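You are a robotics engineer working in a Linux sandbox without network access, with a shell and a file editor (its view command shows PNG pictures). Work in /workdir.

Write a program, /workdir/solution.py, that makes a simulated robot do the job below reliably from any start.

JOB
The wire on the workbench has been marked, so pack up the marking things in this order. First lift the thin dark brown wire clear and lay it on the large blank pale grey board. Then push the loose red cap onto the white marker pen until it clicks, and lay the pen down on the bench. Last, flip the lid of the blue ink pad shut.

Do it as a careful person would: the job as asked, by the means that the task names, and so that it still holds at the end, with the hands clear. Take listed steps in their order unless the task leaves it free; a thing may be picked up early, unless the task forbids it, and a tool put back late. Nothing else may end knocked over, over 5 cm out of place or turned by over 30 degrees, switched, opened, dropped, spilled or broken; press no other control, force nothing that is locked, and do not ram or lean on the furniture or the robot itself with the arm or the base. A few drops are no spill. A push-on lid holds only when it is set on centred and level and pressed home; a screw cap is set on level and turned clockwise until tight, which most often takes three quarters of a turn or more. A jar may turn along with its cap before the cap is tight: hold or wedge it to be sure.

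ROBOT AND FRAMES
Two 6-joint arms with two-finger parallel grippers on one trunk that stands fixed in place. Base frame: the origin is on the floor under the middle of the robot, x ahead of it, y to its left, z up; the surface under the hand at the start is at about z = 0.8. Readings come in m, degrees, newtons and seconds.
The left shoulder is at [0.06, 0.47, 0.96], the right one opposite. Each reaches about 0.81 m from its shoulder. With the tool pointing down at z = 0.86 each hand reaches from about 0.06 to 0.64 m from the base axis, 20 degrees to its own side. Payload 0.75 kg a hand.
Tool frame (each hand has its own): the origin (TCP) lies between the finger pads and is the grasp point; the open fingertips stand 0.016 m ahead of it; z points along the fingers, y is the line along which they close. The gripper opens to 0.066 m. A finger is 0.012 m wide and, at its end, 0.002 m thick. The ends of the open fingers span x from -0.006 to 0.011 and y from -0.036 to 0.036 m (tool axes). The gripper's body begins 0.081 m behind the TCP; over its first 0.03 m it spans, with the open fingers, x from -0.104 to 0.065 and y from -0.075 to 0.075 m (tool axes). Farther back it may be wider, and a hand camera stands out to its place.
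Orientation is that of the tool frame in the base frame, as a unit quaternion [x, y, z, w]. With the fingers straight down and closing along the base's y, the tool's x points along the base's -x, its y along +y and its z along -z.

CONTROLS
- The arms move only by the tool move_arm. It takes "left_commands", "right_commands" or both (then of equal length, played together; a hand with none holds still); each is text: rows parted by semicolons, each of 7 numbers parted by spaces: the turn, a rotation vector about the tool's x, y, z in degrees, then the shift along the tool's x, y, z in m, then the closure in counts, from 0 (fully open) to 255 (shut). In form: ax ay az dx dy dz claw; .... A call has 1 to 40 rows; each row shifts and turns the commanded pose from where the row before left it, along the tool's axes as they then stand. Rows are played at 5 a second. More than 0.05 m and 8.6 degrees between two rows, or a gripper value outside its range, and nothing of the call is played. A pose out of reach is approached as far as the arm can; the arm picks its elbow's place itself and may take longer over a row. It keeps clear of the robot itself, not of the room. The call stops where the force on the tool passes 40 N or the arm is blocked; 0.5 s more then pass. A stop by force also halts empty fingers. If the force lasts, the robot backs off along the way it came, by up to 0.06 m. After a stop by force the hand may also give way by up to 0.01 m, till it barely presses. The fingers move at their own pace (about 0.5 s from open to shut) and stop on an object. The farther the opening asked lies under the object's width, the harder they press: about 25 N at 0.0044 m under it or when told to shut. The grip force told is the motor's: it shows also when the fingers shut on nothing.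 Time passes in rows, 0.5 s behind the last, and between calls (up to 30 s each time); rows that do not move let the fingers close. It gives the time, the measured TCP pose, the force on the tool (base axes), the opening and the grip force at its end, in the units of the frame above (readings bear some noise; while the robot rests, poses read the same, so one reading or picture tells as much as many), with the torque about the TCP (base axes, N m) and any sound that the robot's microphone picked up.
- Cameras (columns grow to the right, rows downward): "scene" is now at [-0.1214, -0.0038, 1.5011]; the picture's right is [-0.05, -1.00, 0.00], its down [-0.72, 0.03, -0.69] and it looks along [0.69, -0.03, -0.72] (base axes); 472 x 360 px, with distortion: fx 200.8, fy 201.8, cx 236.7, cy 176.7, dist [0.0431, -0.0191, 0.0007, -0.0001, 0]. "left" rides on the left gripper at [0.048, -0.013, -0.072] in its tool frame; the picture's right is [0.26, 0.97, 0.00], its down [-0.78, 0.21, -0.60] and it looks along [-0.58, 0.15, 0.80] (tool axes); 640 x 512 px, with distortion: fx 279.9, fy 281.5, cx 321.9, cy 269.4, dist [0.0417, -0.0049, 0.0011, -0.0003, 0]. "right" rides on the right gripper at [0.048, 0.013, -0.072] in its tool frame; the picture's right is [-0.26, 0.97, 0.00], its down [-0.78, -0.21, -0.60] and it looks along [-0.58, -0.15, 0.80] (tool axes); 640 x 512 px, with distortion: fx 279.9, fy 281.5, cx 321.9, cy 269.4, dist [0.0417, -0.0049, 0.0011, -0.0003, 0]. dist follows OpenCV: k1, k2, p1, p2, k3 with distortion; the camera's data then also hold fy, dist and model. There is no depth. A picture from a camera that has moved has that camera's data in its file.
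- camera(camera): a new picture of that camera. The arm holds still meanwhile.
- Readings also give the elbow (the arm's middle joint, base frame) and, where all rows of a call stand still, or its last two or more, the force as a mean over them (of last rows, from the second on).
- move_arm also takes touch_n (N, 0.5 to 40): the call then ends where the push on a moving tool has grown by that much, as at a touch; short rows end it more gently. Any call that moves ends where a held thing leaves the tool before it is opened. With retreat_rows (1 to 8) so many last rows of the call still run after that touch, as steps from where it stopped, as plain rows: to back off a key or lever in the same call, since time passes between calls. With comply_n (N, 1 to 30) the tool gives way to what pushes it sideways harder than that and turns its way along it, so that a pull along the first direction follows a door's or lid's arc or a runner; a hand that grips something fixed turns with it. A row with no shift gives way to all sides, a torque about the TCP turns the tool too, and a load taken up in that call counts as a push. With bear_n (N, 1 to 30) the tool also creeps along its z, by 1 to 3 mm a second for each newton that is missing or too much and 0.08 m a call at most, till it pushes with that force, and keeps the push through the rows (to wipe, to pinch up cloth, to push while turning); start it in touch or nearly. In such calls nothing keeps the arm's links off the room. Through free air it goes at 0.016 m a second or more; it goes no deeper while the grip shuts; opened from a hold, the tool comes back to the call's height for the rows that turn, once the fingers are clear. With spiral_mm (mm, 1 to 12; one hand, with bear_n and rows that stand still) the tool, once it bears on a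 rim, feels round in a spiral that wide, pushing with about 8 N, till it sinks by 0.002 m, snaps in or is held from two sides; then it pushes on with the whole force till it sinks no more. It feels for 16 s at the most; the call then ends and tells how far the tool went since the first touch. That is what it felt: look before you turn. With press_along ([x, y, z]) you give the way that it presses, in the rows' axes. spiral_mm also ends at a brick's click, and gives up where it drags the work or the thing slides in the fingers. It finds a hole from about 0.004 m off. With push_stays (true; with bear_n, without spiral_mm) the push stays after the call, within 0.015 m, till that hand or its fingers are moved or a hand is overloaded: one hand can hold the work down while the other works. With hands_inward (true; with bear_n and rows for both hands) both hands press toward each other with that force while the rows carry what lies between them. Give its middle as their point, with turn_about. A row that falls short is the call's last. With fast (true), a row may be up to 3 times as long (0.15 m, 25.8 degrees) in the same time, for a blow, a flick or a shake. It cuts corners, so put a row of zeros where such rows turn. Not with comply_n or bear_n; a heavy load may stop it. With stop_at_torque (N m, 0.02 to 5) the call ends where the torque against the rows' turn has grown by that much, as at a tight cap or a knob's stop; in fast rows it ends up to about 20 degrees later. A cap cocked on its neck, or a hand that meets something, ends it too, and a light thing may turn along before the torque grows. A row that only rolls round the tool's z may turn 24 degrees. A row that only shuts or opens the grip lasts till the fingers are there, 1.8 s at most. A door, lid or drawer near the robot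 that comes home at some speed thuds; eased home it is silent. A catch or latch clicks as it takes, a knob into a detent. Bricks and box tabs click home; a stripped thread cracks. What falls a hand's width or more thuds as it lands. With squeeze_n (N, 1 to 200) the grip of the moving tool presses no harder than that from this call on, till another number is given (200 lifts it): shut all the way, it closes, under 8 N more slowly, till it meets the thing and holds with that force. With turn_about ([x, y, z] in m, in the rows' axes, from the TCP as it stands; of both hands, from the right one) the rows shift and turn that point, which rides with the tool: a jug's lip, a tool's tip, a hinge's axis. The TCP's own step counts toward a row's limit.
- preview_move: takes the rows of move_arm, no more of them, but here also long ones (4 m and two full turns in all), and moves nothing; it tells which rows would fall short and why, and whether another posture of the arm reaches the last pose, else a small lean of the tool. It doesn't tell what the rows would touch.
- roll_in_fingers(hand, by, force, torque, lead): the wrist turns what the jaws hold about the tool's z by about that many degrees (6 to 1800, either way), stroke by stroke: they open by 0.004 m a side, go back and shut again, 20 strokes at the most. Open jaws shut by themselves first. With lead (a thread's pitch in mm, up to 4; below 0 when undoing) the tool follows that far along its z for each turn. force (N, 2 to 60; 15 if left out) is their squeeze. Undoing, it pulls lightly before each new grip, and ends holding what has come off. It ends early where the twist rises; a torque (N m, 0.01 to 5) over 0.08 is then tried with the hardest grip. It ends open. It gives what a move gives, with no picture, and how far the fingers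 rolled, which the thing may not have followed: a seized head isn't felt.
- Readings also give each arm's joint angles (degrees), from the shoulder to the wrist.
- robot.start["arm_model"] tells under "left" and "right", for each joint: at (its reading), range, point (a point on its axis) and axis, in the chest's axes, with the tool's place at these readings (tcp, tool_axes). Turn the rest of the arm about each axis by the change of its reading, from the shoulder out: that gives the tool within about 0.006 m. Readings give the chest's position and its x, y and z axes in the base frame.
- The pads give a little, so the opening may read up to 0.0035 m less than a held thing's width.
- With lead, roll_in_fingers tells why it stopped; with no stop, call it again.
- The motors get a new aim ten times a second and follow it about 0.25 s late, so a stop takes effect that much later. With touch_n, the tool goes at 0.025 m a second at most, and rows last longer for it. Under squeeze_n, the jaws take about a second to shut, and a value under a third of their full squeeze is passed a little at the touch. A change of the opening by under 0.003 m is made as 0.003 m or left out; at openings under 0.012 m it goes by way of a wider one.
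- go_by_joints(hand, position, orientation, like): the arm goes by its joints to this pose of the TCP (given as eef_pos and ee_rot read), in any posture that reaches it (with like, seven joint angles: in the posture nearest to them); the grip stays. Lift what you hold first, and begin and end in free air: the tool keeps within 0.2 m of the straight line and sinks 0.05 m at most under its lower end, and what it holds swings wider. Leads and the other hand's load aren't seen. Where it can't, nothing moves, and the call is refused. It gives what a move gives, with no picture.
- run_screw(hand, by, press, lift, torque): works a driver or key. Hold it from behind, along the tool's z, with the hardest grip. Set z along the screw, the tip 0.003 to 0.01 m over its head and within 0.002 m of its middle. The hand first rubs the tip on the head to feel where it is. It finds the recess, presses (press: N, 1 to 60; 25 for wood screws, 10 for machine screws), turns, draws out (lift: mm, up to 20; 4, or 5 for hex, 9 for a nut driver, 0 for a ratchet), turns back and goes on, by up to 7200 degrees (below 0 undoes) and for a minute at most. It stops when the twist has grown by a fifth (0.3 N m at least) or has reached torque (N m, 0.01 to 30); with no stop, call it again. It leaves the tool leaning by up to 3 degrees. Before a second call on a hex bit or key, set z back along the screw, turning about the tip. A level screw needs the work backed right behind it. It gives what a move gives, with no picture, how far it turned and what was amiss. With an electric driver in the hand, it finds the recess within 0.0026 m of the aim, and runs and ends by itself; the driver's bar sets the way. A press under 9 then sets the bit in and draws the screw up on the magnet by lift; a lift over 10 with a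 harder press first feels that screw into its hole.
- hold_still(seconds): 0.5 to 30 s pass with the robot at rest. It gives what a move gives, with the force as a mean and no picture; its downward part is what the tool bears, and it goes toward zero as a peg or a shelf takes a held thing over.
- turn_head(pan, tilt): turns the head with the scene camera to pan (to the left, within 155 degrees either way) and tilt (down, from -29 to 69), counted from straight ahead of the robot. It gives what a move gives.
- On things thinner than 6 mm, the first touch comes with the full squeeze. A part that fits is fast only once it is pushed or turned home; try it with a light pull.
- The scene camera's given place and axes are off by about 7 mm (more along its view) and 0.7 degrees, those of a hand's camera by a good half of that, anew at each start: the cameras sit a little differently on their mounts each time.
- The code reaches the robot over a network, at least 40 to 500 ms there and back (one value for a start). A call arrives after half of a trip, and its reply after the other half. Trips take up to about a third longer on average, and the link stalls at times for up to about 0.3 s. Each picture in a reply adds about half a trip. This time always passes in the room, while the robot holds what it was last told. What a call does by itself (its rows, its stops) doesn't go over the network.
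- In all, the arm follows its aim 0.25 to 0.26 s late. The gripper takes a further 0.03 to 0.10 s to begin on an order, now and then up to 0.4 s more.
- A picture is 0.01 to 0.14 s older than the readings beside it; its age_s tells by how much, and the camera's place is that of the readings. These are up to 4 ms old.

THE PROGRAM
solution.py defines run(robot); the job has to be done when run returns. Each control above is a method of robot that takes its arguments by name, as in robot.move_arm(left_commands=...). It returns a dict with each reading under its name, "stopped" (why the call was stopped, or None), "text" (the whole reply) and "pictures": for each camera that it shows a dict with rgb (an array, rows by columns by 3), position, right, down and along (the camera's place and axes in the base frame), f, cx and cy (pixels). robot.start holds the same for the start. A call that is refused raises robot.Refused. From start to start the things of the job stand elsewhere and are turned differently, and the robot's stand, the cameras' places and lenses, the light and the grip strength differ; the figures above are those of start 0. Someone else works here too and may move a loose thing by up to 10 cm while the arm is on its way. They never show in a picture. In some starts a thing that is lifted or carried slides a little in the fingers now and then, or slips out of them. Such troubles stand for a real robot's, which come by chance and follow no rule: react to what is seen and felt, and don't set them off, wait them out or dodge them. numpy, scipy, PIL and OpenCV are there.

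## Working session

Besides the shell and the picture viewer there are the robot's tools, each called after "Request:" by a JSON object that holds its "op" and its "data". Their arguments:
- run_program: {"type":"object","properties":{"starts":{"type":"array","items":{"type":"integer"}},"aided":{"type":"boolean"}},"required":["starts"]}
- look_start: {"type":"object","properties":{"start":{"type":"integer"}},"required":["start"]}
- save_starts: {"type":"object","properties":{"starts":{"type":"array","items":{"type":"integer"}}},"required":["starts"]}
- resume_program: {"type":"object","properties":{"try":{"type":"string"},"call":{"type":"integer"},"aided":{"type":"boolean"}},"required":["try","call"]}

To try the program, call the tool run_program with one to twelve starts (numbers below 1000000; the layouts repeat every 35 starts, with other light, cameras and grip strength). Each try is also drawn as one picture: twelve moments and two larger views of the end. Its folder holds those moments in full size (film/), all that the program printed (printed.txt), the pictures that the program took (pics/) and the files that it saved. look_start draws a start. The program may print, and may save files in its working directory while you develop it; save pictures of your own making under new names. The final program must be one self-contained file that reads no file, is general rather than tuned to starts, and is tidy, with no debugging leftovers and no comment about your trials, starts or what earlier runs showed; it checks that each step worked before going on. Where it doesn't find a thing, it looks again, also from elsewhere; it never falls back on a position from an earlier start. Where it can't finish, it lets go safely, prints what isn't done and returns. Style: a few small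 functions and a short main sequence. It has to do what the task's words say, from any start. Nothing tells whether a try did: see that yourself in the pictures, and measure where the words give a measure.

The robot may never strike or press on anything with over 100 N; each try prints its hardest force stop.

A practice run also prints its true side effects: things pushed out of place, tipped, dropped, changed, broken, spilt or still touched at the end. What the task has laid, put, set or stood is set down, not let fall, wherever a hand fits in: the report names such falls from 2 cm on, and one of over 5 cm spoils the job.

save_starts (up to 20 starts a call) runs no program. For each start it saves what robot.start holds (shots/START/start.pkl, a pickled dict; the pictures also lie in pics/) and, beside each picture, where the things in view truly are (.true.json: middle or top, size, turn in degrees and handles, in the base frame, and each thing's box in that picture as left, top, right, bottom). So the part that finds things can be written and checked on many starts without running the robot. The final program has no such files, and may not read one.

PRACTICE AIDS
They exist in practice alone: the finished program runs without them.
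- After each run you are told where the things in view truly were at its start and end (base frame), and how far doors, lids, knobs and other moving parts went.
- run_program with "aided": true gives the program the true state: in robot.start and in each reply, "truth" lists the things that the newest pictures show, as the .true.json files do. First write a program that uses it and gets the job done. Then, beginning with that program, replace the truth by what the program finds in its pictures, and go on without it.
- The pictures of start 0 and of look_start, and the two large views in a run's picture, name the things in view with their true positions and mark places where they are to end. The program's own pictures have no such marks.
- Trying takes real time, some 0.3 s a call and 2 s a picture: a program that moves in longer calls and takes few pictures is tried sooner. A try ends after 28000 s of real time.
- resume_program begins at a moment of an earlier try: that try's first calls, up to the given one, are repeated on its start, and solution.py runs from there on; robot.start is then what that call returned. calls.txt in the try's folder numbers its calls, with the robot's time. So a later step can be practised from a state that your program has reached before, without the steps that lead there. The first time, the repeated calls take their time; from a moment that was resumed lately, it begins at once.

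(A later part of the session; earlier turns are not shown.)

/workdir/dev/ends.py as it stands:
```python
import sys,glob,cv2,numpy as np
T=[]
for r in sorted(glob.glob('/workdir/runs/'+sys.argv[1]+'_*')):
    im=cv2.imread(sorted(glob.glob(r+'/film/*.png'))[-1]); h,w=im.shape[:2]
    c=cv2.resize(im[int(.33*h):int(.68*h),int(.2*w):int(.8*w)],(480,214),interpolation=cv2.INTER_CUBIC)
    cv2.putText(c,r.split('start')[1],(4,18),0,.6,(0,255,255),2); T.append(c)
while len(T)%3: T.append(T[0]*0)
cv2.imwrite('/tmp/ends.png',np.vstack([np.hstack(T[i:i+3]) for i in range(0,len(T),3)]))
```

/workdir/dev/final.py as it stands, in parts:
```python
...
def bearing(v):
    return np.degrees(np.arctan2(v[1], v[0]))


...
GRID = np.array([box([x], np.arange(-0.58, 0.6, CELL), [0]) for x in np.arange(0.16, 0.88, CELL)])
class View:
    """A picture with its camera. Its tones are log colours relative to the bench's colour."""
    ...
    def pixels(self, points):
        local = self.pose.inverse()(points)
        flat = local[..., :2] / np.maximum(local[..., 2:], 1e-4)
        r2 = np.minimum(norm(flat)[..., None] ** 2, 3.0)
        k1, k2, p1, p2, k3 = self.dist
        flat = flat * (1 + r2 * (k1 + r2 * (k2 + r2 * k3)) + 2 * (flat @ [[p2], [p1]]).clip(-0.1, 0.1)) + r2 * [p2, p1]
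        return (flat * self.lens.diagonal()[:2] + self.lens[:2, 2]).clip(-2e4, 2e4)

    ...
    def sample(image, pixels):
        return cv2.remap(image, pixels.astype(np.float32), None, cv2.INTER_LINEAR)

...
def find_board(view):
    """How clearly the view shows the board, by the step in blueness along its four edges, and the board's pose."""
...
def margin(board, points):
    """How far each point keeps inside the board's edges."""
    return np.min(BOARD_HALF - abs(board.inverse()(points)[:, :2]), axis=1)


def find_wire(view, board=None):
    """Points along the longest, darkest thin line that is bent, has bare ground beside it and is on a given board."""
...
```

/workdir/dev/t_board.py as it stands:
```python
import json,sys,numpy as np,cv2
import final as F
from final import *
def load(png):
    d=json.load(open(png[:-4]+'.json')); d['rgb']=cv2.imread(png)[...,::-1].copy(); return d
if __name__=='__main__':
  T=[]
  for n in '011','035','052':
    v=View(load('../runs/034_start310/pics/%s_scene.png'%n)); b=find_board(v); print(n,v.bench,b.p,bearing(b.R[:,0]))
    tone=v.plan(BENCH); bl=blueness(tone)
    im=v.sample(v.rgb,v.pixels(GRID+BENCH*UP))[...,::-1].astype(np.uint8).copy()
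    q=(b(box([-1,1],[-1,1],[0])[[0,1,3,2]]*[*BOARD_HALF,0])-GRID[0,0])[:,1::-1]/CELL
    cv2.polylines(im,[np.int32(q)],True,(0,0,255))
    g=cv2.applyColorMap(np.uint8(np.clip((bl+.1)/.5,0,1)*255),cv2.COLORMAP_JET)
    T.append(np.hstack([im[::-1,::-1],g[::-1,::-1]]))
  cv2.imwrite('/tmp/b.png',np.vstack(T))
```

Request:
{"op": "run_program", "data": {"starts": [315,316,317,318,319,320,321,322,323,324,325,326]}}

```text
start 315: the program ran to its end; ended at 242 s after 173 calls; force stops 0; side effects: none; picture: runs/044_start315/film.png
truly, at the start (base frame, m): brown wire middle [0.524, -0.032, 0.803]; blank backing board middle [0.574, 0.27, 0.801], turned 164.0 degrees; marker pen middle [0.299, -0.18, 0.809], turned -90.0 degrees; ink pad lid middle [0.427, -0.219, 0.84], turned to 110.1 degrees (shut 0.0, open 179.0); marker cap middle [0.33, -0.05, 0.82], turned -90.0 degrees; ink pad middle [0.426, -0.274, 0.807], turned -1.0 degrees; staple gun middle [0.426, -0.466, 0.811], turned -73.0 degrees; staple gun lever middle [0.382, -0.468, 0.811], turned to -0.0 degrees (shut 0.0, open 26.0); staple magazine middle [0.462, -0.486, 0.811], slid to 0.0003 (shut 0.0, open 0.09); magazine catch middle [0.456, -0.529, 0.811], turned to -0.0 degrees (shut 0.0, open 28.0)
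truly, at the end (base frame, m): brown wire middle [0.559, 0.301, 0.806]; blank backing board middle [0.574, 0.275, 0.801], turned 164.0 degrees; marker pen middle [0.32, -0.16, 0.809], turned -90.0 degrees; ink pad lid middle [0.425, -0.276, 0.814], turned to -0.0 degrees (shut 0.0, open 179.0); staple gun lever middle [0.382, -0.468, 0.811], turned to -0.0 degrees (shut 0.0, open 26.0); staple gun middle [0.426, -0.466, 0.811], turned -73.0 degrees; magazine catch middle [0.456, -0.529, 0.811], turned to -0.0 degrees (shut 0.0, open 28.0); staple magazine middle [0.462, -0.486, 0.811], slid to 0.0003 (shut 0.0, open 0.09); packing tape roll middle [0.411, -0.638, 0.799], turned -90.0 degrees; board offcut middle [0.419, -0.593, 0.776], turned -90.0 degrees; board offcut middle [0.493, -0.483, 0.801], turned -90.0 degrees; ink pad middle [0.425, -0.276, 0.807], turned -1.0 degrees; staple box middle [0.563, -0.618, 0.789], turned 179.0 degrees; marker cap middle [0.266, -0.159, 0.809], turned 90.0 degrees; foam board strip middle [0.463, -0.773, 0.777], turned -37.0 degrees; foam board strip middle [0.457, -0.789, 0.782], turned -37.0 degrees
truly, parts that move: ink pad lid turns from 0 (shut) to 179 (open) degrees: 110.1 at the start, -0 to 110.1 on the way, -0 at the end; staple gun lever turns from 0 (shut) to 26 (open) degrees: -0 at the start, -0 to -0 on the way, -0 at the end; staple magazine slides from 0 (shut) to 90 (open) mm: 0.3 at the start, 0.3 to 0.3 on the way, 0.3 at the end; magazine catch turns from 0 (shut) to 28 (open) degrees: -0 at the start, -0 to -0 on the way, -0 at the end

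start 316: the program ran to its end; ended at 232 s after 182 calls; force stops 0; side effects: none; picture: runs/044_start316/film.png
truly, at the start (base frame, m): brown wire middle [0.524, -0.032, 0.803]; blank backing board middle [0.41, 0.256, 0.801], turned -159.0 degrees; marker pen middle [0.299, -0.18, 0.809], turned -90.0 degrees; ink pad lid middle [0.583, -0.218, 0.84], turned to 110.1 degrees (shut 0.0, open 179.0); marker cap middle [0.33, -0.05, 0.82], turned -90.0 degrees; staple gun middle [0.426, -0.466, 0.811], turned -73.0 degrees; staple gun lever middle [0.382, -0.468, 0.811], turned to -0.0 degrees (shut 0.0, open 26.0); ink pad middle [0.553, -0.264, 0.807], turned -33.0 degrees; board offcut middle [0.493, -0.483, 0.801], turned -90.0 degrees; magazine catch middle [0.456, -0.529, 0.811], turned to -0.0 degrees (shut 0.0, open 28.0); board offcut middle [0.419, -0.593, 0.776], turned -90.0 degrees; packing tape roll middle [0.411, -0.638, 0.799], turned -90.0 degrees; moulding chip middle [0.458, -0.625, 0.777], turned -90.0 degrees; staple box middle [0.563, -0.618, 0.789], turned 179.0 degrees
truly, at the end (base frame, m): brown wire middle [0.398, 0.245, 0.806]; blank backing board middle [0.41, 0.255, 0.801], turned -159.0 degrees; marker pen middle [0.327, -0.178, 0.809], turned -90.0 degrees; ink pad lid middle [0.548, -0.267, 0.814], turned to -0.0 degrees (shut 0.0, open 179.0); staple gun lever middle [0.382, -0.468, 0.811], turned to -0.0 degrees (shut 0.0, open 26.0); staple gun middle [0.426, -0.466, 0.811], turned -73.0 degrees; magazine catch middle [0.456, -0.529, 0.811], turned to -0.0 degrees (shut 0.0, open 28.0); staple magazine middle [0.462, -0.486, 0.811], slid to 0.0003 (shut 0.0, open 0.09); packing tape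 roll middle [0.411, -0.638, 0.799], turned -90.0 degrees; board offcut middle [0.419, -0.593, 0.776], turned -90.0 degrees; board offcut middle [0.493, -0.483, 0.801], turned -90.0 degrees; staple box middle [0.563, -0.618, 0.789], turned 179.0 degrees; marker cap middle [0.273, -0.178, 0.809], turned 90.0 degrees; foam board strip middle [0.463, -0.773, 0.777], turned -37.0 degrees; ink pad middle [0.548, -0.267, 0.807], turned -32.0 degrees; foam board strip middle [0.457, -0.789, 0.782], turned -37.0 degrees
truly, parts that move: ink pad lid turns from 0 (shut) to 179 (open) degrees: 110.1 at the start, -0 to 110.1 on the way, -0 at the end; staple gun lever turns from 0 (shut) to 26 (open) degrees: -0 at the start, -0 to -0 on the way, -0 at the end; magazine catch turns from 0 (shut) to 28 (open) degrees: -0 at the start, -0 to -0 on the way, -0 at the end; staple magazine slides from 0 (shut) to 90 (open) mm: 0.3 at the start, 0.3 to 0.3 on the way, 0.3 at the end

start 317: the program ran to its end; ended at 269 s after 161 calls; force stops 0; side effects: none; picture: runs/044_start317/film.png
truly, at the start (base frame, m): brown wire middle [0.575, 0.018, 0.804]; blank backing board middle [0.527, 0.292, 0.801], turned 42.0 degrees; marker pen middle [0.349, -0.13, 0.809], turned -90.0 degrees; ink pad lid middle [0.513, -0.09, 0.84], turned to 110.1 degrees (shut 0.0, open 179.0); marker cap middle [0.38, 0.0, 0.82], turned -90.0 degrees; ink pad middle [0.564, -0.108, 0.807], turned 71.0 degrees; staple gun middle [0.476, -0.416, 0.811], turned -73.0 degrees; staple gun lever middle [0.432, -0.418, 0.811], turned to -0.0 degrees (shut 0.0, open 26.0); magazine catch middle [0.506, -0.479, 0.811], turned to -0.0 degrees (shut 0.0, open 28.0);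 board offcut middle [0.469, -0.543, 0.776], turned -90.0 degrees
truly, at the end (base frame, m): brown wire middle [0.522, 0.29, 0.806]; blank backing board middle [0.522, 0.298, 0.801], turned 42.0 degrees; marker pen middle [0.377, -0.128, 0.809], turned -90.0 degrees; ink pad lid middle [0.563, -0.11, 0.814], turned to -0.0 degrees (shut 0.0, open 179.0); staple gun lever middle [0.432, -0.418, 0.811], turned to -0.0 degrees (shut 0.0, open 26.0); packing tape roll middle [0.461, -0.588, 0.799], turned -90.0 degrees; staple gun middle [0.476, -0.416, 0.811], turned -73.0 degrees; magazine catch middle [0.506, -0.479, 0.811], turned to -0.0 degrees (shut 0.0, open 28.0); board offcut middle [0.469, -0.543, 0.776], turned -90.0 degrees; staple magazine middle [0.512, -0.436, 0.811], slid to 0.0003 (shut 0.0, open 0.09); board offcut middle [0.543, -0.433, 0.801], turned -90.0 degrees; foam board strip middle [0.472, -0.76, 0.782], turned -37.0 degrees; foam board strip middle [0.513, -0.723, 0.777], turned -37.0 degrees; foam board strip middle [0.507, -0.739, 0.782], turned -37.0 degrees; mug middle [0.154, -0.774, 0.745], turned 175.0 degrees; staple box middle [0.613, -0.568, 0.789], turned 179.0 degrees
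truly, parts that move: ink pad lid turns from 0 (shut) to 179 (open) degrees: 110.1 at the start, -0 to 110.1 on the way, -0 at the end; staple gun lever turns from 0 (shut) to 26 (open) degrees: -0 at the start, -0 to -0 on the way, -0 at the end; magazine catch turns from 0 (shut) to 28 (open) degrees: -0 at the start, -0 to -0 on the way, -0 at the end; staple magazine slides from 0 (shut) to 90 (open) mm: 0.3 at the start, 0.3 to 0.3 on the way, 0.3 at the end

start 318: the program ran to its end; ended at 245 s after 166 calls; force stops 0; side effects: none; picture: runs/044_start318/film.png
truly, at the start (base frame, m): brown wire middle [0.524, -0.032, 0.803]; blank backing board middle [0.503, 0.234, 0.801], turned -158.0 degrees; marker pen middle [0.299, -0.18, 0.809], turned -90.0 degrees; ink pad lid middle [0.624, -0.306, 0.84], turned to 110.1 degrees (shut 0.0, open 179.0); marker cap middle [0.33, -0.05, 0.82], turned -90.0 degrees; staple gun middle [0.426, -0.466, 0.811], turned -73.0 degrees; staple gun lever middle [0.382, -0.468, 0.811], turned to -0.0 degrees (shut 0.0, open 26.0); staple magazine middle [0.462, -0.486, 0.811], slid to 0.0003 (shut 0.0, open 0.09); magazine catch middle [0.456, -0.529, 0.811], turned to -0.0 degrees (shut 0.0, open 28.0); board offcut middle [0.493, -0.483, 0.801], turned -90.0 degrees; ink pad middle [0.6, -0.355, 0.807], turned -26.0 degrees; board offcut middle [0.419, -0.593, 0.776], turned -90.0 degrees; packing tape roll middle [0.411, -0.638, 0.799], turned -90.0 degrees; moulding chip middle [0.458, -0.625, 0.777], turned -90.0 degrees; staple box middle [0.563, -0.618, 0.789], turned 179.0 degrees
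truly, at the end (base frame, m): brown wire middle [0.481, 0.236, 0.806]; blank backing board middle [0.499, 0.242, 0.801], turned -158.0 degrees; marker pen middle [0.326, -0.182, 0.809], turned -90.0 degrees; ink pad lid middle [0.594, -0.359, 0.814], turned to -0.0 degrees (shut 0.0, open 179.0); staple gun lever middle [0.382, -0.468, 0.811], turned to -0.0 degrees (shut 0.0, open 26.0); staple gun middle [0.426, -0.466, 0.811], turned -73.0 degrees; magazine catch middle [0.456, -0.529, 0.811], turned to -0.0 degrees (shut 0.0, open 28.0); staple magazine middle [0.462, -0.486, 0.811], slid to 0.0003 (shut 0.0, open 0.09); packing tape roll middle [0.411, -0.638, 0.799], turned -90.0 degrees; board offcut middle [0.419, -0.593, 0.776], turned -90.0 degrees; board offcut middle [0.493, -0.483, 0.801], turned -90.0 degrees; marker cap middle [0.272, -0.182, 0.809], turned 90.0 degrees; staple box middle [0.563, -0.618, 0.789], turned 179.0 degrees; ink pad middle [0.594, -0.359, 0.807], turned -24.0 degrees; foam board strip middle [0.463, -0.773, 0.777], turned -37.0 degrees; foam board strip middle [0.457, -0.789, 0.782], turned -37.0 degrees
truly, parts that move: ink pad lid turns from 0 (shut) to 179 (open) degrees: 110.1 at the start, -0 to 110.1 on the way, -0 at the end; staple gun lever turns from 0 (shut) to 26 (open) degrees: -0 at the start, -0 to -0 on the way, -0 at the end; staple magazine slides from 0 (shut) to 90 (open) mm: 0.3 at the start, 0.3 to 0.3 on the way, 0.3 at the end; magazine catch turns from 0 (shut) to 28 (open) degrees: -0 at the start, -0 to -0 on the way, -0 at the end

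start 319: the program ran to its end; ended at 230 s after 163 calls; force stops 0; side effects: none; picture: runs/044_start319/film.png
truly, at the start (base frame, m): brown wire middle [0.524, -0.032, 0.803]; blank backing board middle [0.583, 0.23, 0.801], turned 176.0 degrees; marker pen middle [0.299, -0.18, 0.809], turned -90.0 degrees; ink pad lid middle [0.547, -0.354, 0.84], turned to 110.1 degrees (shut 0.0, open 179.0); marker cap middle [0.33, -0.05, 0.82], turned -90.0 degrees; staple gun middle [0.426, -0.466, 0.811], turned -73.0 degrees; staple gun lever middle [0.382, -0.468, 0.811], turned to -0.0 degrees (shut 0.0, open 26.0); staple magazine middle [0.462, -0.486, 0.811], slid to 0.0003 (shut 0.0, open 0.09); board offcut middle [0.493, -0.483, 0.801], turned -90.0 degrees; ink pad middle [0.58, -0.398, 0.807], turned 37.0 degrees; magazine catch middle [0.456, -0.529, 0.811], turned to -0.0 degrees (shut 0.0, open 28.0); board offcut middle [0.419, -0.593, 0.776], turned -90.0 degrees; packing tape roll middle [0.411, -0.638, 0.799], turned -90.0 degrees; moulding chip middle [0.458, -0.625, 0.777], turned -90.0 degrees; staple box middle [0.563, -0.618, 0.789], turned 179.0 degrees; moulding length middle [0.665, -0.549, 0.782], turned -1.0 degrees
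truly, at the end (base frame, m): brown wire middle [0.566, 0.224, 0.806]; blank backing board middle [0.581, 0.231, 0.801], turned 176.0 degrees; marker pen middle [0.317, -0.177, 0.809], turned -90.0 degrees; ink pad lid middle [0.576, -0.4, 0.814], turned to -0.0 degrees (shut 0.0, open 179.0); staple gun lever middle [0.382, -0.468, 0.811], turned to -0.0 degrees (shut 0.0, open 26.0); staple gun middle [0.426, -0.466, 0.811], turned -73.0 degrees; magazine catch middle [0.456, -0.529, 0.811], turned to -0.0 degrees (shut 0.0, open 28.0); staple magazine middle [0.462, -0.486, 0.811], slid to 0.0003 (shut 0.0, open 0.09); packing tape roll middle [0.411, -0.638, 0.799], turned -90.0 degrees; board offcut middle [0.419, -0.593, 0.776], turned -90.0 degrees; board offcut middle [0.493, -0.483, 0.801], turned -90.0 degrees; ink pad middle [0.576, -0.4, 0.807], turned 36.0 degrees; staple box middle [0.563, -0.618, 0.789], turned 179.0 degrees; marker cap middle [0.263, -0.178, 0.809], turned 90.0 degrees; foam board strip middle [0.463, -0.773, 0.777], turned -37.0 degrees; foam board strip middle [0.457, -0.789, 0.782], turned -37.0 degrees
truly, parts that move: ink pad lid turns from 0 (shut) to 179 (open) degrees: 110.1 at the start, -0 to 110.1 on the way, -0 at the end; staple gun lever turns from 0 (shut) to 26 (open) degrees: -0 at the start, -0 to -0 on the way, -0 at the end; staple magazine slides from 0 (shut) to 90 (open) mm: 0.3 at the start, 0.3 to 0.3 on the way, 0.3 at the end; magazine catch turns from 0 (shut) to 28 (open) degrees: -0 at the start, -0 to -0 on the way, -0 at the end

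start 320: the program ran to its end; ended at 215 s after 169 calls; force stops 0; side effects: none; picture: runs/044_start320/film.png
truly, at the start (base frame, m): brown wire middle [0.574, -0.032, 0.803]; blank backing board middle [0.59, 0.268, 0.801], turned -105.0 degrees; marker pen middle [0.349, -0.18, 0.809], turned -90.0 degrees; ink pad lid middle [0.54, -0.284, 0.84], turned to 110.1 degrees (shut 0.0, open 179.0); marker cap middle [0.38, -0.05, 0.82], turned -90.0 degrees; staple gun lever middle [0.432, -0.468, 0.811], turned to -0.0 degrees (shut 0.0, open 26.0); staple gun middle [0.476, -0.466, 0.811], turned -73.0 degrees; ink pad middle [0.594, -0.276, 0.807], turned 98.0 degrees; board offcut middle [0.543, -0.483, 0.801], turned -90.0 degrees; board offcut middle [0.469, -0.593, 0.776], turned -90.0 degrees; packing tape roll middle [0.461, -0.638, 0.799], turned -90.0 degrees
truly, at the end (base frame, m): brown wire middle [0.638, 0.284, 0.806]; blank backing board middle [0.597, 0.265, 0.801], turned -105.0 degrees; marker pen middle [0.372, -0.181, 0.809], turned -90.0 degrees; ink pad lid middle [0.596, -0.277, 0.814], turned to -0.0 degrees (shut 0.0, open 179.0); staple gun lever middle [0.432, -0.468, 0.811], turned to -0.0 degrees (shut 0.0, open 26.0); staple gun middle [0.476, -0.466, 0.811], turned -73.0 degrees; magazine catch middle [0.506, -0.529, 0.811], turned to -0.0 degrees (shut 0.0, open 28.0); staple magazine middle [0.512, -0.486, 0.811], slid to 0.0003 (shut 0.0, open 0.09); packing tape roll middle [0.461, -0.638, 0.799], turned -90.0 degrees; board offcut middle [0.469, -0.593, 0.776], turned -90.0 degrees; board offcut middle [0.543, -0.483, 0.801], turned -90.0 degrees; marker cap middle [0.318, -0.181,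 0.809], turned 90.0 degrees; staple box middle [0.613, -0.618, 0.789], turned 179.0 degrees; foam board strip middle [0.513, -0.773, 0.777], turned -37.0 degrees; foam board strip middle [0.472, -0.81, 0.782], turned -37.0 degrees; foam board strip middle [0.507, -0.789, 0.782], turned -37.0 degrees
truly, parts that move: ink pad lid turns from 0 (shut) to 179 (open) degrees: 110.1 at the start, -0 to 110.1 on the way, -0 at the end; staple gun lever turns from 0 (shut) to 26 (open) degrees: -0 at the start, -0 to -0 on the way, -0 at the end; staple magazine slides from 0 (shut) to 90 (open) mm: 0.3 at the start, 0.3 to 0.3 on the way, 0.3 at the end; magazine catch turns from 0 (shut) to 28 (open) degrees: -0 at the start, -0 to -0 on the way, -0 at the end

start 321: the program ran to its end; ended at 239 s after 174 calls; force stops 0; side effects: none; picture: runs/044_start321/film.png
truly, at the start (base frame, m): brown wire middle [0.524, -0.032, 0.803]; blank backing board middle [0.56, 0.272, 0.801], turned -83.0 degrees; marker pen middle [0.299, -0.18, 0.809], turned -90.0 degrees; ink pad lid middle [0.457, -0.341, 0.84], turned to 110.1 degrees (shut 0.0, open 179.0); marker cap middle [0.33, -0.05, 0.82], turned -90.0 degrees; ink pad middle [0.484, -0.293, 0.807], turned 151.0 degrees; staple gun lever middle [0.382, -0.468, 0.811], turned to -0.0 degrees (shut 0.0, open 26.0); staple gun middle [0.426, -0.466, 0.811], turned -73.0 degrees; magazine catch middle [0.456, -0.529, 0.811], turned to -0.0 degrees (shut 0.0, open 28.0)
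truly, at the end (base frame, m): brown wire middle [0.551, 0.293, 0.806]; blank backing board middle [0.553, 0.271, 0.801], turned -82.0 degrees; marker pen middle [0.329, -0.191, 0.809], turned 90.0 degrees; ink pad lid middle [0.483, -0.293, 0.814], turned to -0.0 degrees (shut 0.0, open 179.0); staple gun lever middle [0.382, -0.468, 0.811], turned to -0.0 degrees (shut 0.0, open 26.0); staple gun middle [0.426, -0.466, 0.811], turned -73.0 degrees; magazine catch middle [0.456, -0.529, 0.811], turned to -0.0 degrees (shut 0.0, open 28.0); staple magazine middle [0.462, -0.486, 0.811], slid to 0.0003 (shut 0.0, open 0.09); packing tape roll middle [0.411, -0.638, 0.799], turned -90.0 degrees; board offcut middle [0.419, -0.593, 0.776], turned -90.0 degrees; board offcut middle [0.493, -0.483, 0.801], turned -90.0 degrees; ink pad middle [0.483, -0.293, 0.807], turned 151.0 degrees; marker cap middle [0.275, -0.19, 0.809], turned 90.0 degrees; staple box middle [0.563, -0.618, 0.789], turned 179.0 degrees; foam board strip middle [0.463, -0.773, 0.777], turned -37.0 degrees; foam board strip middle [0.457, -0.789, 0.782], turned -37.0 degrees
truly, parts that move: ink pad lid turns from 0 (shut) to 179 (open) degrees: 110.1 at the start, -0 to 110.1 on the way, -0 at the end; staple gun lever turns from 0 (shut) to 26 (open) degrees: -0 at the start, -0 to -0 on the way, -0 at the end; magazine catch turns from 0 (shut) to 28 (open) degrees: -0 at the start, -0 to -0 on the way, -0 at the end; staple magazine slides from 0 (shut) to 90 (open) mm: 0.3 at the start, 0.3 to 0.3 on the way, 0.3 at the end

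start 322: the program ran to its end; ended at 226 s after 174 calls; force stops 0; side effects: none; picture: runs/044_start322/film.png
truly, at the start (base frame, m): brown wire middle [0.524, 0.018, 0.803]; blank backing board middle [0.638, 0.284, 0.801], turned -110.0 degrees; marker pen middle [0.299, -0.13, 0.809], turned -90.0 degrees; ink pad lid middle [0.556, -0.223, 0.84], turned to 110.1 degrees (shut 0.0, open 179.0); marker cap middle [0.33, 0.0, 0.82], turned -90.0 degrees; staple gun middle [0.426, -0.416, 0.811], turned -73.0 degrees; staple gun lever middle [0.382, -0.418, 0.811], turned to -0.0 degrees (shut 0.0, open 26.0); staple magazine middle [0.462, -0.436, 0.811], slid to 0.0003 (shut 0.0, open 0.09); board offcut middle [0.493, -0.433, 0.801], turned -90.0 degrees; ink pad middle [0.599, -0.257, 0.807], turned 51.0 degrees; magazine catch middle [0.456, -0.479, 0.811], turned to -0.0 degrees (shut 0.0, open 28.0); board offcut middle [0.419, -0.543, 0.776], turned -90.0 degrees; packing tape roll middle [0.411, -0.588, 0.799], turned -90.0 degrees; moulding chip middle [0.458, -0.575, 0.777], turned -90.0 degrees; staple box middle [0.563, -0.568, 0.789], turned 179.0 degrees; moulding length middle [0.665, -0.499, 0.782], turned -1.0 degrees
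truly, at the end (base frame, m): brown wire middle [0.634, 0.289, 0.806]; blank backing board middle [0.639, 0.29, 0.801], turned -110.0 degrees; marker pen middle [0.322, -0.13, 0.809], turned -90.0 degrees; ink pad lid middle [0.599, -0.259, 0.814], turned to -0.0 degrees (shut 0.0, open 179.0); staple gun lever middle [0.382, -0.418, 0.811], turned to -0.0 degrees (shut 0.0, open 26.0); packing tape roll middle [0.411, -0.588, 0.799], turned -90.0 degrees; staple gun middle [0.426, -0.416, 0.811], turned -73.0 degrees; magazine catch middle [0.456, -0.479, 0.811], turned to -0.0 degrees (shut 0.0, open 28.0); board offcut middle [0.419, -0.543, 0.776], turned -90.0 degrees; staple magazine middle [0.462, -0.436, 0.811], slid to 0.0003 (shut 0.0, open 0.09); board offcut middle [0.493, -0.433, 0.801], turned -90.0 degrees; staple box middle [0.563, -0.568, 0.789], turned 179.0 degrees; foam board strip middle [0.463, -0.723, 0.777], turned -37.0 degrees; foam board strip middle [0.422, -0.76, 0.782], turned -37.0 degrees; foam board strip middle [0.457, -0.739, 0.782], turned -37.0 degrees; foam board strip middle [0.443, -0.758, 0.777], turned -37.0 degrees
truly, parts that move: ink pad lid turns from 0 (shut) to 179 (open) degrees: 110.1 at the start, -0 to 110.1 on the way, -0 at the end; staple gun lever turns from 0 (shut) to 26 (open) degrees: -0 at the start, -0 to -0 on the way, -0 at the end; staple magazine slides from 0 (shut) to 90 (open) mm: 0.3 at the start, 0.3 to 0.3 on the way, 0.3 at the end; magazine catch turns from 0 (shut) to 28 (open) degrees: -0 at the start, -0 to -0 on the way, -0 at the end

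start 323: the program ran to its end; ended at 308 s after 216 calls; force stops 0; side effects: none; picture: runs/044_start323/film.png
truly, at the start (base frame, m): brown wire middle [0.524, -0.032, 0.803]; blank backing board middle [0.617, 0.273, 0.801], turned 32.0 degrees; marker pen middle [0.299, -0.18, 0.809], turned -90.0 degrees; ink pad lid middle [0.519, -0.375, 0.84], turned to 110.1 degrees (shut 0.0, open 179.0); marker cap middle [0.33, -0.05, 0.82], turned -90.0 degrees; staple gun middle [0.426, -0.466, 0.811], turned -73.0 degrees; staple gun lever middle [0.382, -0.468, 0.811], turned to -0.0 degrees (shut 0.0, open 26.0); staple magazine middle [0.462, -0.486, 0.811], slid to 0.0003 (shut 0.0, open 0.09); ink pad middle [0.573, -0.376, 0.807], turned 88.0 degrees; magazine catch middle [0.456, -0.529, 0.811], turned to -0.0 degrees (shut 0.0, open 28.0)
truly, at the end (base frame, m): brown wire middle [0.596, 0.249, 0.806]; blank backing board middle [0.614, 0.27, 0.801], turned 33.0 degrees; marker pen middle [0.319, -0.178, 0.809], turned -90.0 degrees; ink pad lid middle [0.573, -0.377, 0.814], turned to -0.0 degrees (shut 0.0, open 179.0); staple gun lever middle [0.382, -0.468, 0.811], turned to -0.0 degrees (shut 0.0, open 26.0); staple gun middle [0.426, -0.466, 0.811], turned -73.0 degrees; magazine catch middle [0.456, -0.529, 0.811], turned to -0.0 degrees (shut 0.0, open 28.0); staple magazine middle [0.462, -0.486, 0.811], slid to 0.0003 (shut 0.0, open 0.09); packing tape roll middle [0.411, -0.638, 0.799], turned -90.0 degrees; board offcut middle [0.419, -0.593, 0.776], turned -90.0 degrees; board offcut middle [0.493, -0.483, 0.801], turned -90.0 degrees; staple box middle [0.563, -0.618, 0.789], turned 179.0 degrees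; ink pad middle [0.573, -0.377, 0.807], turned 88.0 degrees; marker cap middle [0.265, -0.178, 0.809], turned -90.0 degrees; foam board strip middle [0.463, -0.773, 0.777], turned -37.0 degrees; foam board strip middle [0.457, -0.789, 0.782], turned -37.0 degrees
truly, parts that move: ink pad lid turns from 0 (shut) to 179 (open) degrees: 110.1 at the start, -0 to 110.1 on the way, -0 at the end; staple gun lever turns from 0 (shut) to 26 (open) degrees: -0 at the start, -0 to -0 on the way, -0 at the end; staple magazine slides from 0 (shut) to 90 (open) mm: 0.3 at the start, 0.3 to 0.3 on the way, 0.3 at the end; magazine catch turns from 0 (shut) to 28 (open) degrees: -0 at the start, -0 to -0 on the way, -0 at the end

start 324: the program ran to its end; ended at 249 s after 160 calls; force stops 0; side effects: none; picture: runs/044_start324/film.png
truly, at the start (base frame, m): brown wire middle [0.524, -0.032, 0.803]; blank backing board middle [0.582, 0.289, 0.801], turned 67.0 degrees; marker pen middle [0.299, -0.18, 0.809], turned -90.0 degrees; ink pad lid middle [0.435, -0.253, 0.84], turned to 110.1 degrees (shut 0.0, open 179.0); marker cap middle [0.33, -0.05, 0.82], turned -90.0 degrees; staple gun middle [0.426, -0.466, 0.811], turned -73.0 degrees; staple gun lever middle [0.382, -0.468, 0.811], turned to -0.0 degrees (shut 0.0, open 26.0); ink pad middle [0.486, -0.234, 0.807], turned 110.0 degrees; staple magazine middle [0.462, -0.486, 0.811], slid to 0.0003 (shut 0.0, open 0.09); magazine catch middle [0.456, -0.529, 0.811], turned to -0.0 degrees (shut 0.0, open 28.0); board offcut middle [0.419, -0.593, 0.776], turned -90.0 degrees; packing tape roll middle [0.411, -0.638, 0.799], turned -90.0 degrees; moulding chip middle [0.458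, -0.625, 0.777], turned -90.0 degrees; staple box middle [0.563, -0.618, 0.789], turned 179.0 degrees
truly, at the end (base frame, m): brown wire middle [0.591, 0.295, 0.806]; blank backing board middle [0.591, 0.286, 0.801], turned 67.0 degrees; marker pen middle [0.324, -0.165, 0.809], turned -90.0 degrees; ink pad lid middle [0.487, -0.235, 0.814], turned to -0.0 degrees (shut 0.0, open 179.0); staple gun lever middle [0.382, -0.468, 0.811], turned to -0.0 degrees (shut 0.0, open 26.0); staple gun middle [0.426, -0.466, 0.811], turned -73.0 degrees; magazine catch middle [0.456, -0.529, 0.811], turned to -0.0 degrees (shut 0.0, open 28.0); staple magazine middle [0.462, -0.486, 0.811], slid to 0.0003 (shut 0.0, open 0.09); packing tape roll middle [0.411, -0.638, 0.799], turned -90.0 degrees; board offcut middle [0.419, -0.593, 0.776], turned -90.0 degrees; board offcut middle [0.493, -0.483, 0.801], turned -90.0 degrees; staple box middle [0.563, -0.618, 0.789], turned 179.0 degrees; marker cap middle [0.27, -0.165, 0.809], turned 90.0 degrees; ink pad middle [0.487, -0.235, 0.807], turned 109.0 degrees; foam board strip middle [0.463, -0.773, 0.777], turned -37.0 degrees; foam board strip middle [0.457, -0.789, 0.782], turned -37.0 degrees
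truly, parts that move: ink pad lid turns from 0 (shut) to 179 (open) degrees: 110.1 at the start, -0 to 110.1 on the way, -0 at the end; staple gun lever turns from 0 (shut) to 26 (open) degrees: -0 at the start, -0 to -0 on the way, -0 at the end; staple magazine slides from 0 (shut) to 90 (open) mm: 0.3 at the start, 0.3 to 0.3 on the way, 0.3 at the end; magazine catch turns from 0 (shut) to 28 (open) degrees: -0 at the start, -0 to -0 on the way, -0 at the end

start 325: the program ran to its end; ended at 261 s after 160 calls; force stops 0; side effects: none; picture: runs/044_start325/film.png
truly, at the start (base frame, m): brown wire middle [0.574, -0.032, 0.803]; blank backing board middle [0.486, 0.28, 0.801], turned 109.0 degrees; marker pen middle [0.349, -0.18, 0.809], turned -90.0 degrees; ink pad lid middle [0.452, -0.14, 0.84], turned to 110.1 degrees (shut 0.0, open 179.0); staple gun middle [0.476, -0.466, 0.811], turned -73.0 degrees; staple gun lever middle [0.432, -0.468, 0.811], turned to -0.0 degrees (shut 0.0, open 26.0); ink pad middle [0.504, -0.124, 0.807], turned 107.0 degrees; marker cap middle [0.38, -0.05, 0.82], turned -90.0 degrees; staple magazine middle [0.512, -0.486, 0.811], slid to 0.0003 (shut 0.0, open 0.09); magazine catch middle [0.506, -0.529, 0.811], turned to -0.0 degrees (shut 0.0, open 28.0); board offcut middle [0.469, -0.593, 0.776], turned -90.0 degrees; packing tape roll middle [0.461, -0.638, 0.799], turned -90.0 degrees; moulding chip middle [0.508, -0.625, 0.777], turned -90.0 degrees; staple box middle [0.613, -0.618, 0.789], turned 179.0 degrees
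truly, at the end (base frame, m): brown wire middle [0.485, 0.32, 0.806]; blank backing board middle [0.494, 0.282, 0.801], turned 108.0 degrees; marker pen middle [0.372, -0.175, 0.809], turned -90.0 degrees; ink pad lid middle [0.504, -0.125, 0.814], turned to -0.0 degrees (shut 0.0, open 179.0); staple gun lever middle [0.432, -0.468, 0.811], turned to -0.0 degrees (shut 0.0, open 26.0); staple gun middle [0.476, -0.466, 0.811], turned -73.0 degrees; magazine catch middle [0.506, -0.529, 0.811], turned to -0.0 degrees (shut 0.0, open 28.0); staple magazine middle [0.512, -0.486, 0.811], slid to 0.0003 (shut 0.0, open 0.09); packing tape roll middle [0.461, -0.638, 0.799], turned -90.0 degrees; board offcut middle [0.469, -0.593, 0.776], turned -90.0 degrees; board offcut middle [0.543, -0.483, 0.801], turned -90.0 degrees; marker cap middle [0.318, -0.174, 0.809], turned 90.0 degrees; board offcut middle [0.137, -0.695, 0.701], turned -90.0 degrees; staple box middle [0.613, -0.618, 0.789], turned 179.0 degrees; foam board strip middle [0.513, -0.773, 0.777], turned -37.0 degrees; foam board strip middle [0.472, -0.81, 0.782], turned -37.0 degrees
truly, parts that move: ink pad lid turns from 0 (shut) to 179 (open) degrees: 110.1 at the start, -0 to 110.1 on the way, -0 at the end; staple gun lever turns from 0 (shut) to 26 (open) degrees: -0 at the start, -0 to -0 on the way, -0 at the end; staple magazine slides from 0 (shut) to 90 (open) mm: 0.3 at the start, 0.3 to 0.3 on the way, 0.3 at the end; magazine catch turns from 0 (shut) to 28 (open) degrees: -0 at the start, -0 to -0 on the way, -0 at the end

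start 326: the program ran to its end; ended at 244 s after 180 calls; force stops 0; side effects: none; picture: runs/044_start326/film.png
truly, at the start (base frame, m): brown wire middle [0.524, 0.018, 0.803]; blank backing board middle [0.582, 0.382, 0.801], turned 94.0 degrees; marker pen middle [0.299, -0.13, 0.809], turned -90.0 degrees; ink pad lid middle [0.547, -0.224, 0.84], turned to 110.1 degrees (shut 0.0, open 179.0); marker cap middle [0.33, 0.0, 0.82], turned -90.0 degrees; staple gun middle [0.426, -0.416, 0.811], turned -73.0 degrees; staple gun lever middle [0.382, -0.418, 0.811], turned to -0.0 degrees (shut 0.0, open 26.0); ink pad middle [0.571, -0.273, 0.807], turned 26.0 degrees; staple magazine middle [0.462, -0.436, 0.811], slid to 0.0003 (shut 0.0, open 0.09); magazine catch middle [0.456, -0.479, 0.811], turned to -0.0 degrees (shut 0.0, open 28.0); board offcut middle [0.419, -0.543, 0.776], turned -90.0 degrees
truly, at the end (base frame, m): brown wire middle [0.572, 0.392, 0.806]; blank backing board middle [0.572, 0.381, 0.801], turned 94.0 degrees; marker pen middle [0.323, -0.132, 0.809], turned -90.0 degrees; ink pad lid middle [0.57, -0.275, 0.814], turned to -0.0 degrees (shut 0.0, open 179.0); staple gun lever middle [0.382, -0.418, 0.811], turned to -0.0 degrees (shut 0.0, open 26.0); packing tape roll middle [0.411, -0.588, 0.799], turned -90.0 degrees; staple gun middle [0.426, -0.416, 0.811], turned -73.0 degrees; magazine catch middle [0.456, -0.479, 0.811], turned to -0.0 degrees (shut 0.0, open 28.0); board offcut middle [0.419, -0.543, 0.776], turned -90.0 degrees; staple magazine middle [0.462, -0.436, 0.811], slid to 0.0003 (shut 0.0, open 0.09); board offcut middle [0.493, -0.433, 0.801], turned -90.0 degrees;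 staple box middle [0.563, -0.568, 0.789], turned 179.0 degrees; foam board strip middle [0.463, -0.723, 0.777], turned -37.0 degrees; foam board strip middle [0.422, -0.76, 0.782], turned -37.0 degrees; foam board strip middle [0.457, -0.739, 0.782], turned -37.0 degrees; foam board strip middle [0.443, -0.758, 0.777], turned -37.0 degrees
truly, parts that move: ink pad lid turns from 0 (shut) to 179 (open) degrees: 110.1 at the start, -0 to 110.1 on the way, -0 at the end; staple gun lever turns from 0 (shut) to 26 (open) degrees: -0 at the start, -0 to -0 on the way, -0 at the end; staple magazine slides from 0 (shut) to 90 (open) mm: 0.3 at the start, 0.3 to 0.3 on the way, 0.3 at the end; magazine catch turns from 0 (shut) to 28 (open) degrees: -0 at the start, -0 to -0 on the way, -0 at the end
```

```bash
cd /workdir && cp solution.py dev/fallback_044.py; python3 dev/ends.py 044; for d in runs/044_*; do echo $d $(cat $d/printed.txt | head -5); done; ls runs/044_start323 runs/044_start323/film; cut -c1-150 runs/044_start323/calls.txt | sed -n 55,175p | awk 'NR%1==0' | head -130
```

```text
runs/044_start315
runs/044_start316
runs/044_start317
runs/044_start318
runs/044_start319
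runs/044_start320
runs/044_start321
runs/044_start322
runs/044_start323
runs/044_start324
runs/044_start325
runs/044_start326
runs/044_start323:
calls.txt
film
film.png
pics
printed.txt
solution.py

runs/044_start323/film:
00_0s.png
01_15s.png
02_41s.png
03_62s.png
04_77s.png
05_95s.png
06_119s.png
07_137s.png
08_169s.png
09_225s.png
10_262s.png
11_308s.png
55 85.6 s move_arm
56 87.5 s move_arm
57 88.3 s move_arm
58 89.4 s move_arm
59 92.6 s move_arm
60 95.1 s move_arm
61 95.2 s camera
62 101.1 s move_arm
63 102.5 s move_arm
64 104.3 s move_arm
65 106.2 s move_arm
66 108.0 s move_arm
67 109.9 s move_arm
68 110.7 s move_arm
69 111.8 s move_arm
70 112.8 s move_arm
71 114.5 s move_arm
72 116.1 s move_arm
73 118.8 s go_by_joints
74 118.9 s camera
75 121.8 s camera
76 123.2 s move_arm
77 123.3 s camera
78 125.9 s go_by_joints
79 126.0 s camera
80 128.1 s move_arm
81 128.2 s camera
82 129.9 s move_arm
83 130.8 s move_arm
84 132.1 s move_arm
85 133.3 s move_arm
86 135.6 s move_arm
87 136.4 s move_arm
88 136.5 s camera
89 140.3 s go_by_joints
90 141.2 s move_arm
91 141.3 s camera
92 144.1 s move_arm
93 144.2 s camera
94 146.6 s move_arm
95 147.8 s move_arm
96 148.7 s move_arm
97 150.5 s move_arm
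98 152.3 s move_arm
99 154.2 s move_arm
100 156.0 s move_arm
101 156.9 s move_arm
102 157.9 s move_arm
103 160.6 s move_arm
104 160.7 s camera
105 161.0 s camera
106 164.6 s move_arm
107 165.9 s move_arm
108 168.4 s go_by_joints
109 169.4 s move_arm
110 171.4 s go_by_joints
111 172.6 s move_arm
112 173.6 s move_arm
113 173.7 s camera
114 174.0 s camera
115 177.7 s move_arm
116 179.4 s go_by_joints
117 180.8 s move_arm
118 181.9 s move_arm
119 184.4 s go_by_joints
120 184.6 s camera
121 184.8 s camera
122 188.6 s move_arm
123 189.4 s move_arm
124 191.9 s go_by_joints
125 193.2 s move_arm
126 195.5 s go_by_joints
127 196.4 s move_arm
128 197.5 s move_arm
129 197.6 s camera
130 197.8 s camera
131 201.5 s move_arm
132 201.7 s camera
133 201.9 s camera
134 204.3 s move_arm
135 205.2 s move_arm
136 206.1 s move_arm
137 206.9 s move_arm
138 207.8 s move_arm
139 208.6 s move_arm
140 209.5 s move_arm
141 210.4 s move_arm
142 210.5 s camera
143 210.7 s camera
144 211.9 s move_arm
145 212.8 s move_arm
146 213.6 s move_arm
147 214.5 s move_arm
148 215.3 s move_arm
149 216.4 s move_arm
150 217.3 s move_arm
151 217.4 s camera
152 217.7 s camera
153 219.0 s move_arm
154 220.1 s move_arm
155 221.1 s move_arm
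156 223.4 s move_arm
157 224.8 s move_arm
158 227.1 s move_arm
159 229.3 s go_by_joints
160 229.4 s camera
161 229.6 s camera
162 230.9 s move_arm
163 233.6 s go_by_joints
164 234.7 s move_arm
165 237.0 s move_arm
166 237.9 s move_arm
167 238.7 s move_arm
168 240.6 s move_arm
169 242.4 s move_arm
170 244.3 s move_arm
171 246.2 s move_arm
172 248.0 s move_arm
173 249.8 s move_arm
174 250.7 s move_arm
175 252.0 s move_arm
```

View /tmp/ends.png

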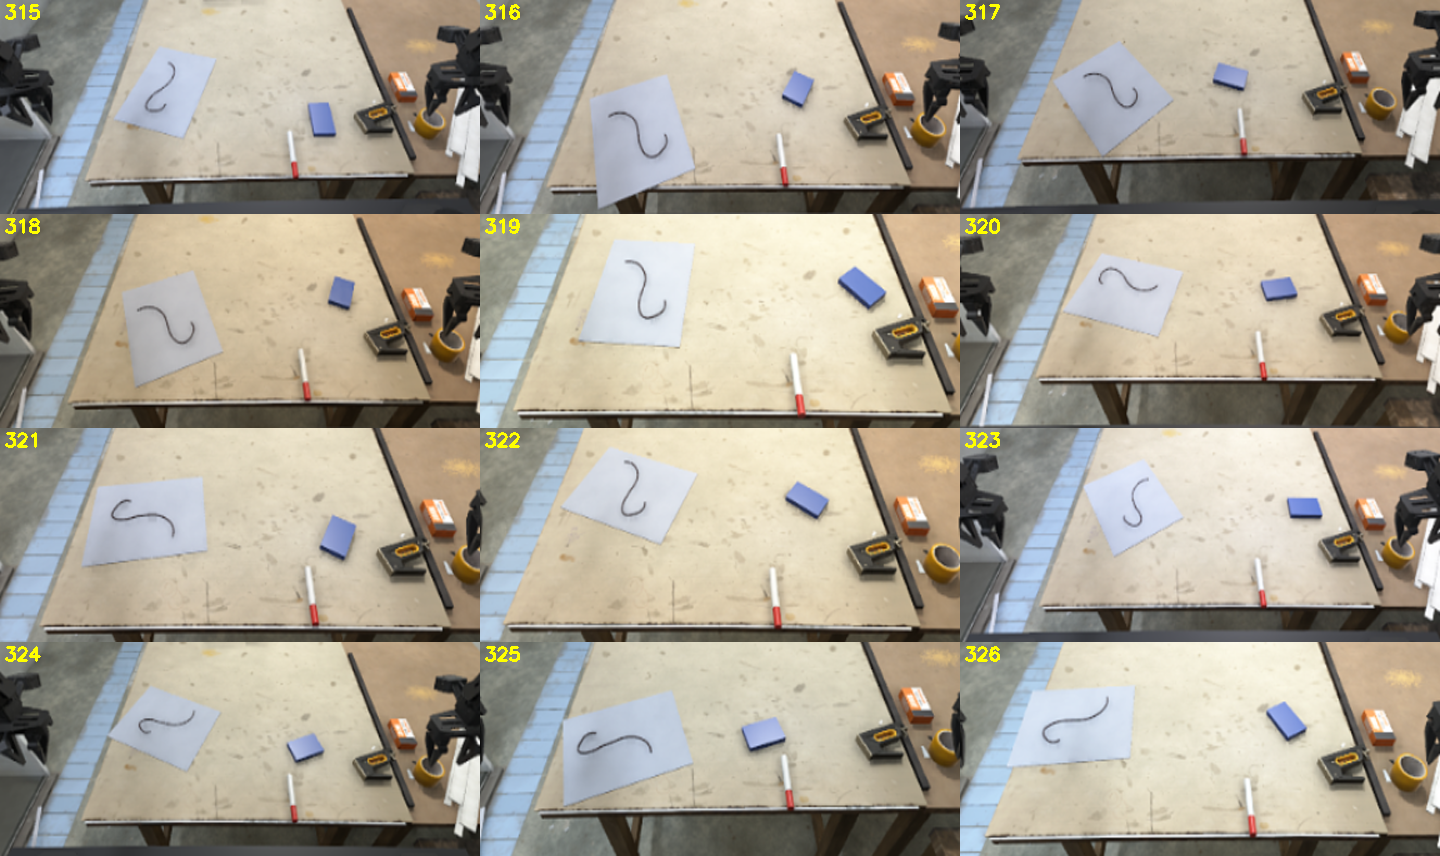

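View /workdir/runs/044_start323/film.png

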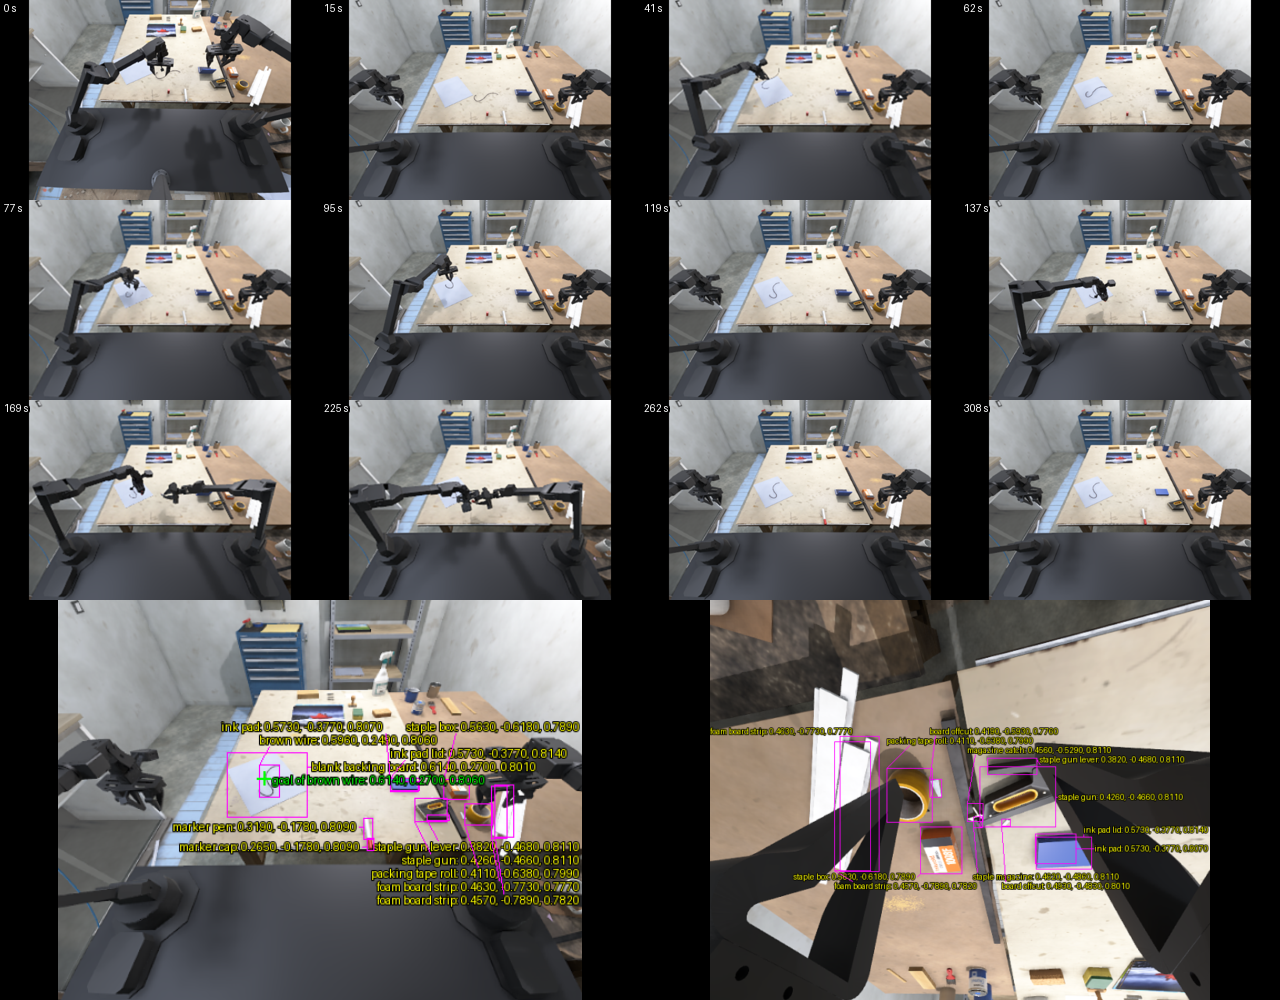

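```bash
cd /workdir && ls runs/044_start323/pics/*.png | xargs -n1 basename | tr '\n' ' '
```

```text
000_left.png 000_right.png 000_scene.png 005_right.png 008_left.png 011_scene.png 013_scene.png 016_left.png 020_left.png 034_scene.png 049_scene.png 050_scene.png 051_scene.png 053_scene.png 056_left.png 060_left.png 074_scene.png 090_scene.png 091_scene.png 093_scene.png 095_left.png 097_left.png 105_scene.png 108_right.png 111_right.png 124_left.png 125_right.png 134_left.png 135_right.png 142_left.png 143_right.png 152_left.png 153_right.png 156_left.png 157_right.png 166_left.png 167_right.png 176_left.png 177_right.png 186_scene.png 187_right.png 207_right.png 211_scene.png 213_right.png 216_right.png 245_right.png 
```

```bash
cd /workdir/dev && cat > t_323.py <<'E'
from t_board import *
import final as N
r='../runs/044_start323/pics/'
ims=[]
for n in '013','034','049','050','090','091':
    v=N.View(load(r+n+'_scene.png')); sc,b=N.find_board(v); w=N.find_wire(v,b if n>'034' else None)
    print(n,round(sc,2),b.p.round(3),N.bearing(b.R[:,0]),None if w is None else (w.mean(0).round(3),N.margin(b,w).min().round(3)))
    rgb=v.sample(v.rgb,v.pixels(N.GRID+N.BENCH*N.UP)).astype(np.uint8)[...,::-1].copy()
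    c=lambda p:((p[...,:2]-N.GRID[0,0,:2])/N.CELL)[...,::-1].astype(np.int32)
    cv2.polylines(rgb,[c(b(np.array([[.17,.132,0],[.17,-.132,0],[-.17,-.132,0],[-.17,.132,0]])))],True,(0,0,255))
    if w is not None:
        for q in c(w): cv2.circle(rgb,tuple(map(int,q)),1,(0,255,0))
    ims.append(cv2.resize(rgb[::-1,::-1][:,:380],None,fx=1.2,fy=1.2))
cv2.imwrite('/tmp/a.png',np.vstack([np.hstack(ims[:3]),np.hstack(ims[3:])]))
ims=[cv2.imread(r+n+'.png') for n in ('124_left','134_left','142_left','152_left','125_right','135_right','143_right','153_right')]
cv2.imwrite('/tmp/b.png',cv2.resize(np.vstack([np.hstack(ims[:4]),np.hstack(ims[4:])]),None,fx=.65,fy=.65))
E
python3 t_323.py
```

```text
013 0.93 [0.616 0.268 0.803] 31.999999999967997 (array([ 0.521, -0.032,  0.803]), np.float64(-0.192))
034 0.9 [0.616 0.268 0.803] 31.999999999967997 (array([0.672, 0.361, 0.803]), np.float64(0.011))
049 0.94 [0.608 0.264 0.803] 31.999999999967997 (array([0.589, 0.245, 0.803]), np.float64(0.007))
050 0.94 [0.61  0.264 0.803] 31.999999999967997 (array([0.589, 0.246, 0.803]), np.float64(0.008))
090 0.94 [0.614 0.266 0.803] 31.999999999967997 (array([0.596, 0.246, 0.803]), np.float64(0.038))
091 0.94 [0.614 0.266 0.803] 31.999999999967997 (array([0.593, 0.247, 0.803]), np.float64(0.04))
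```

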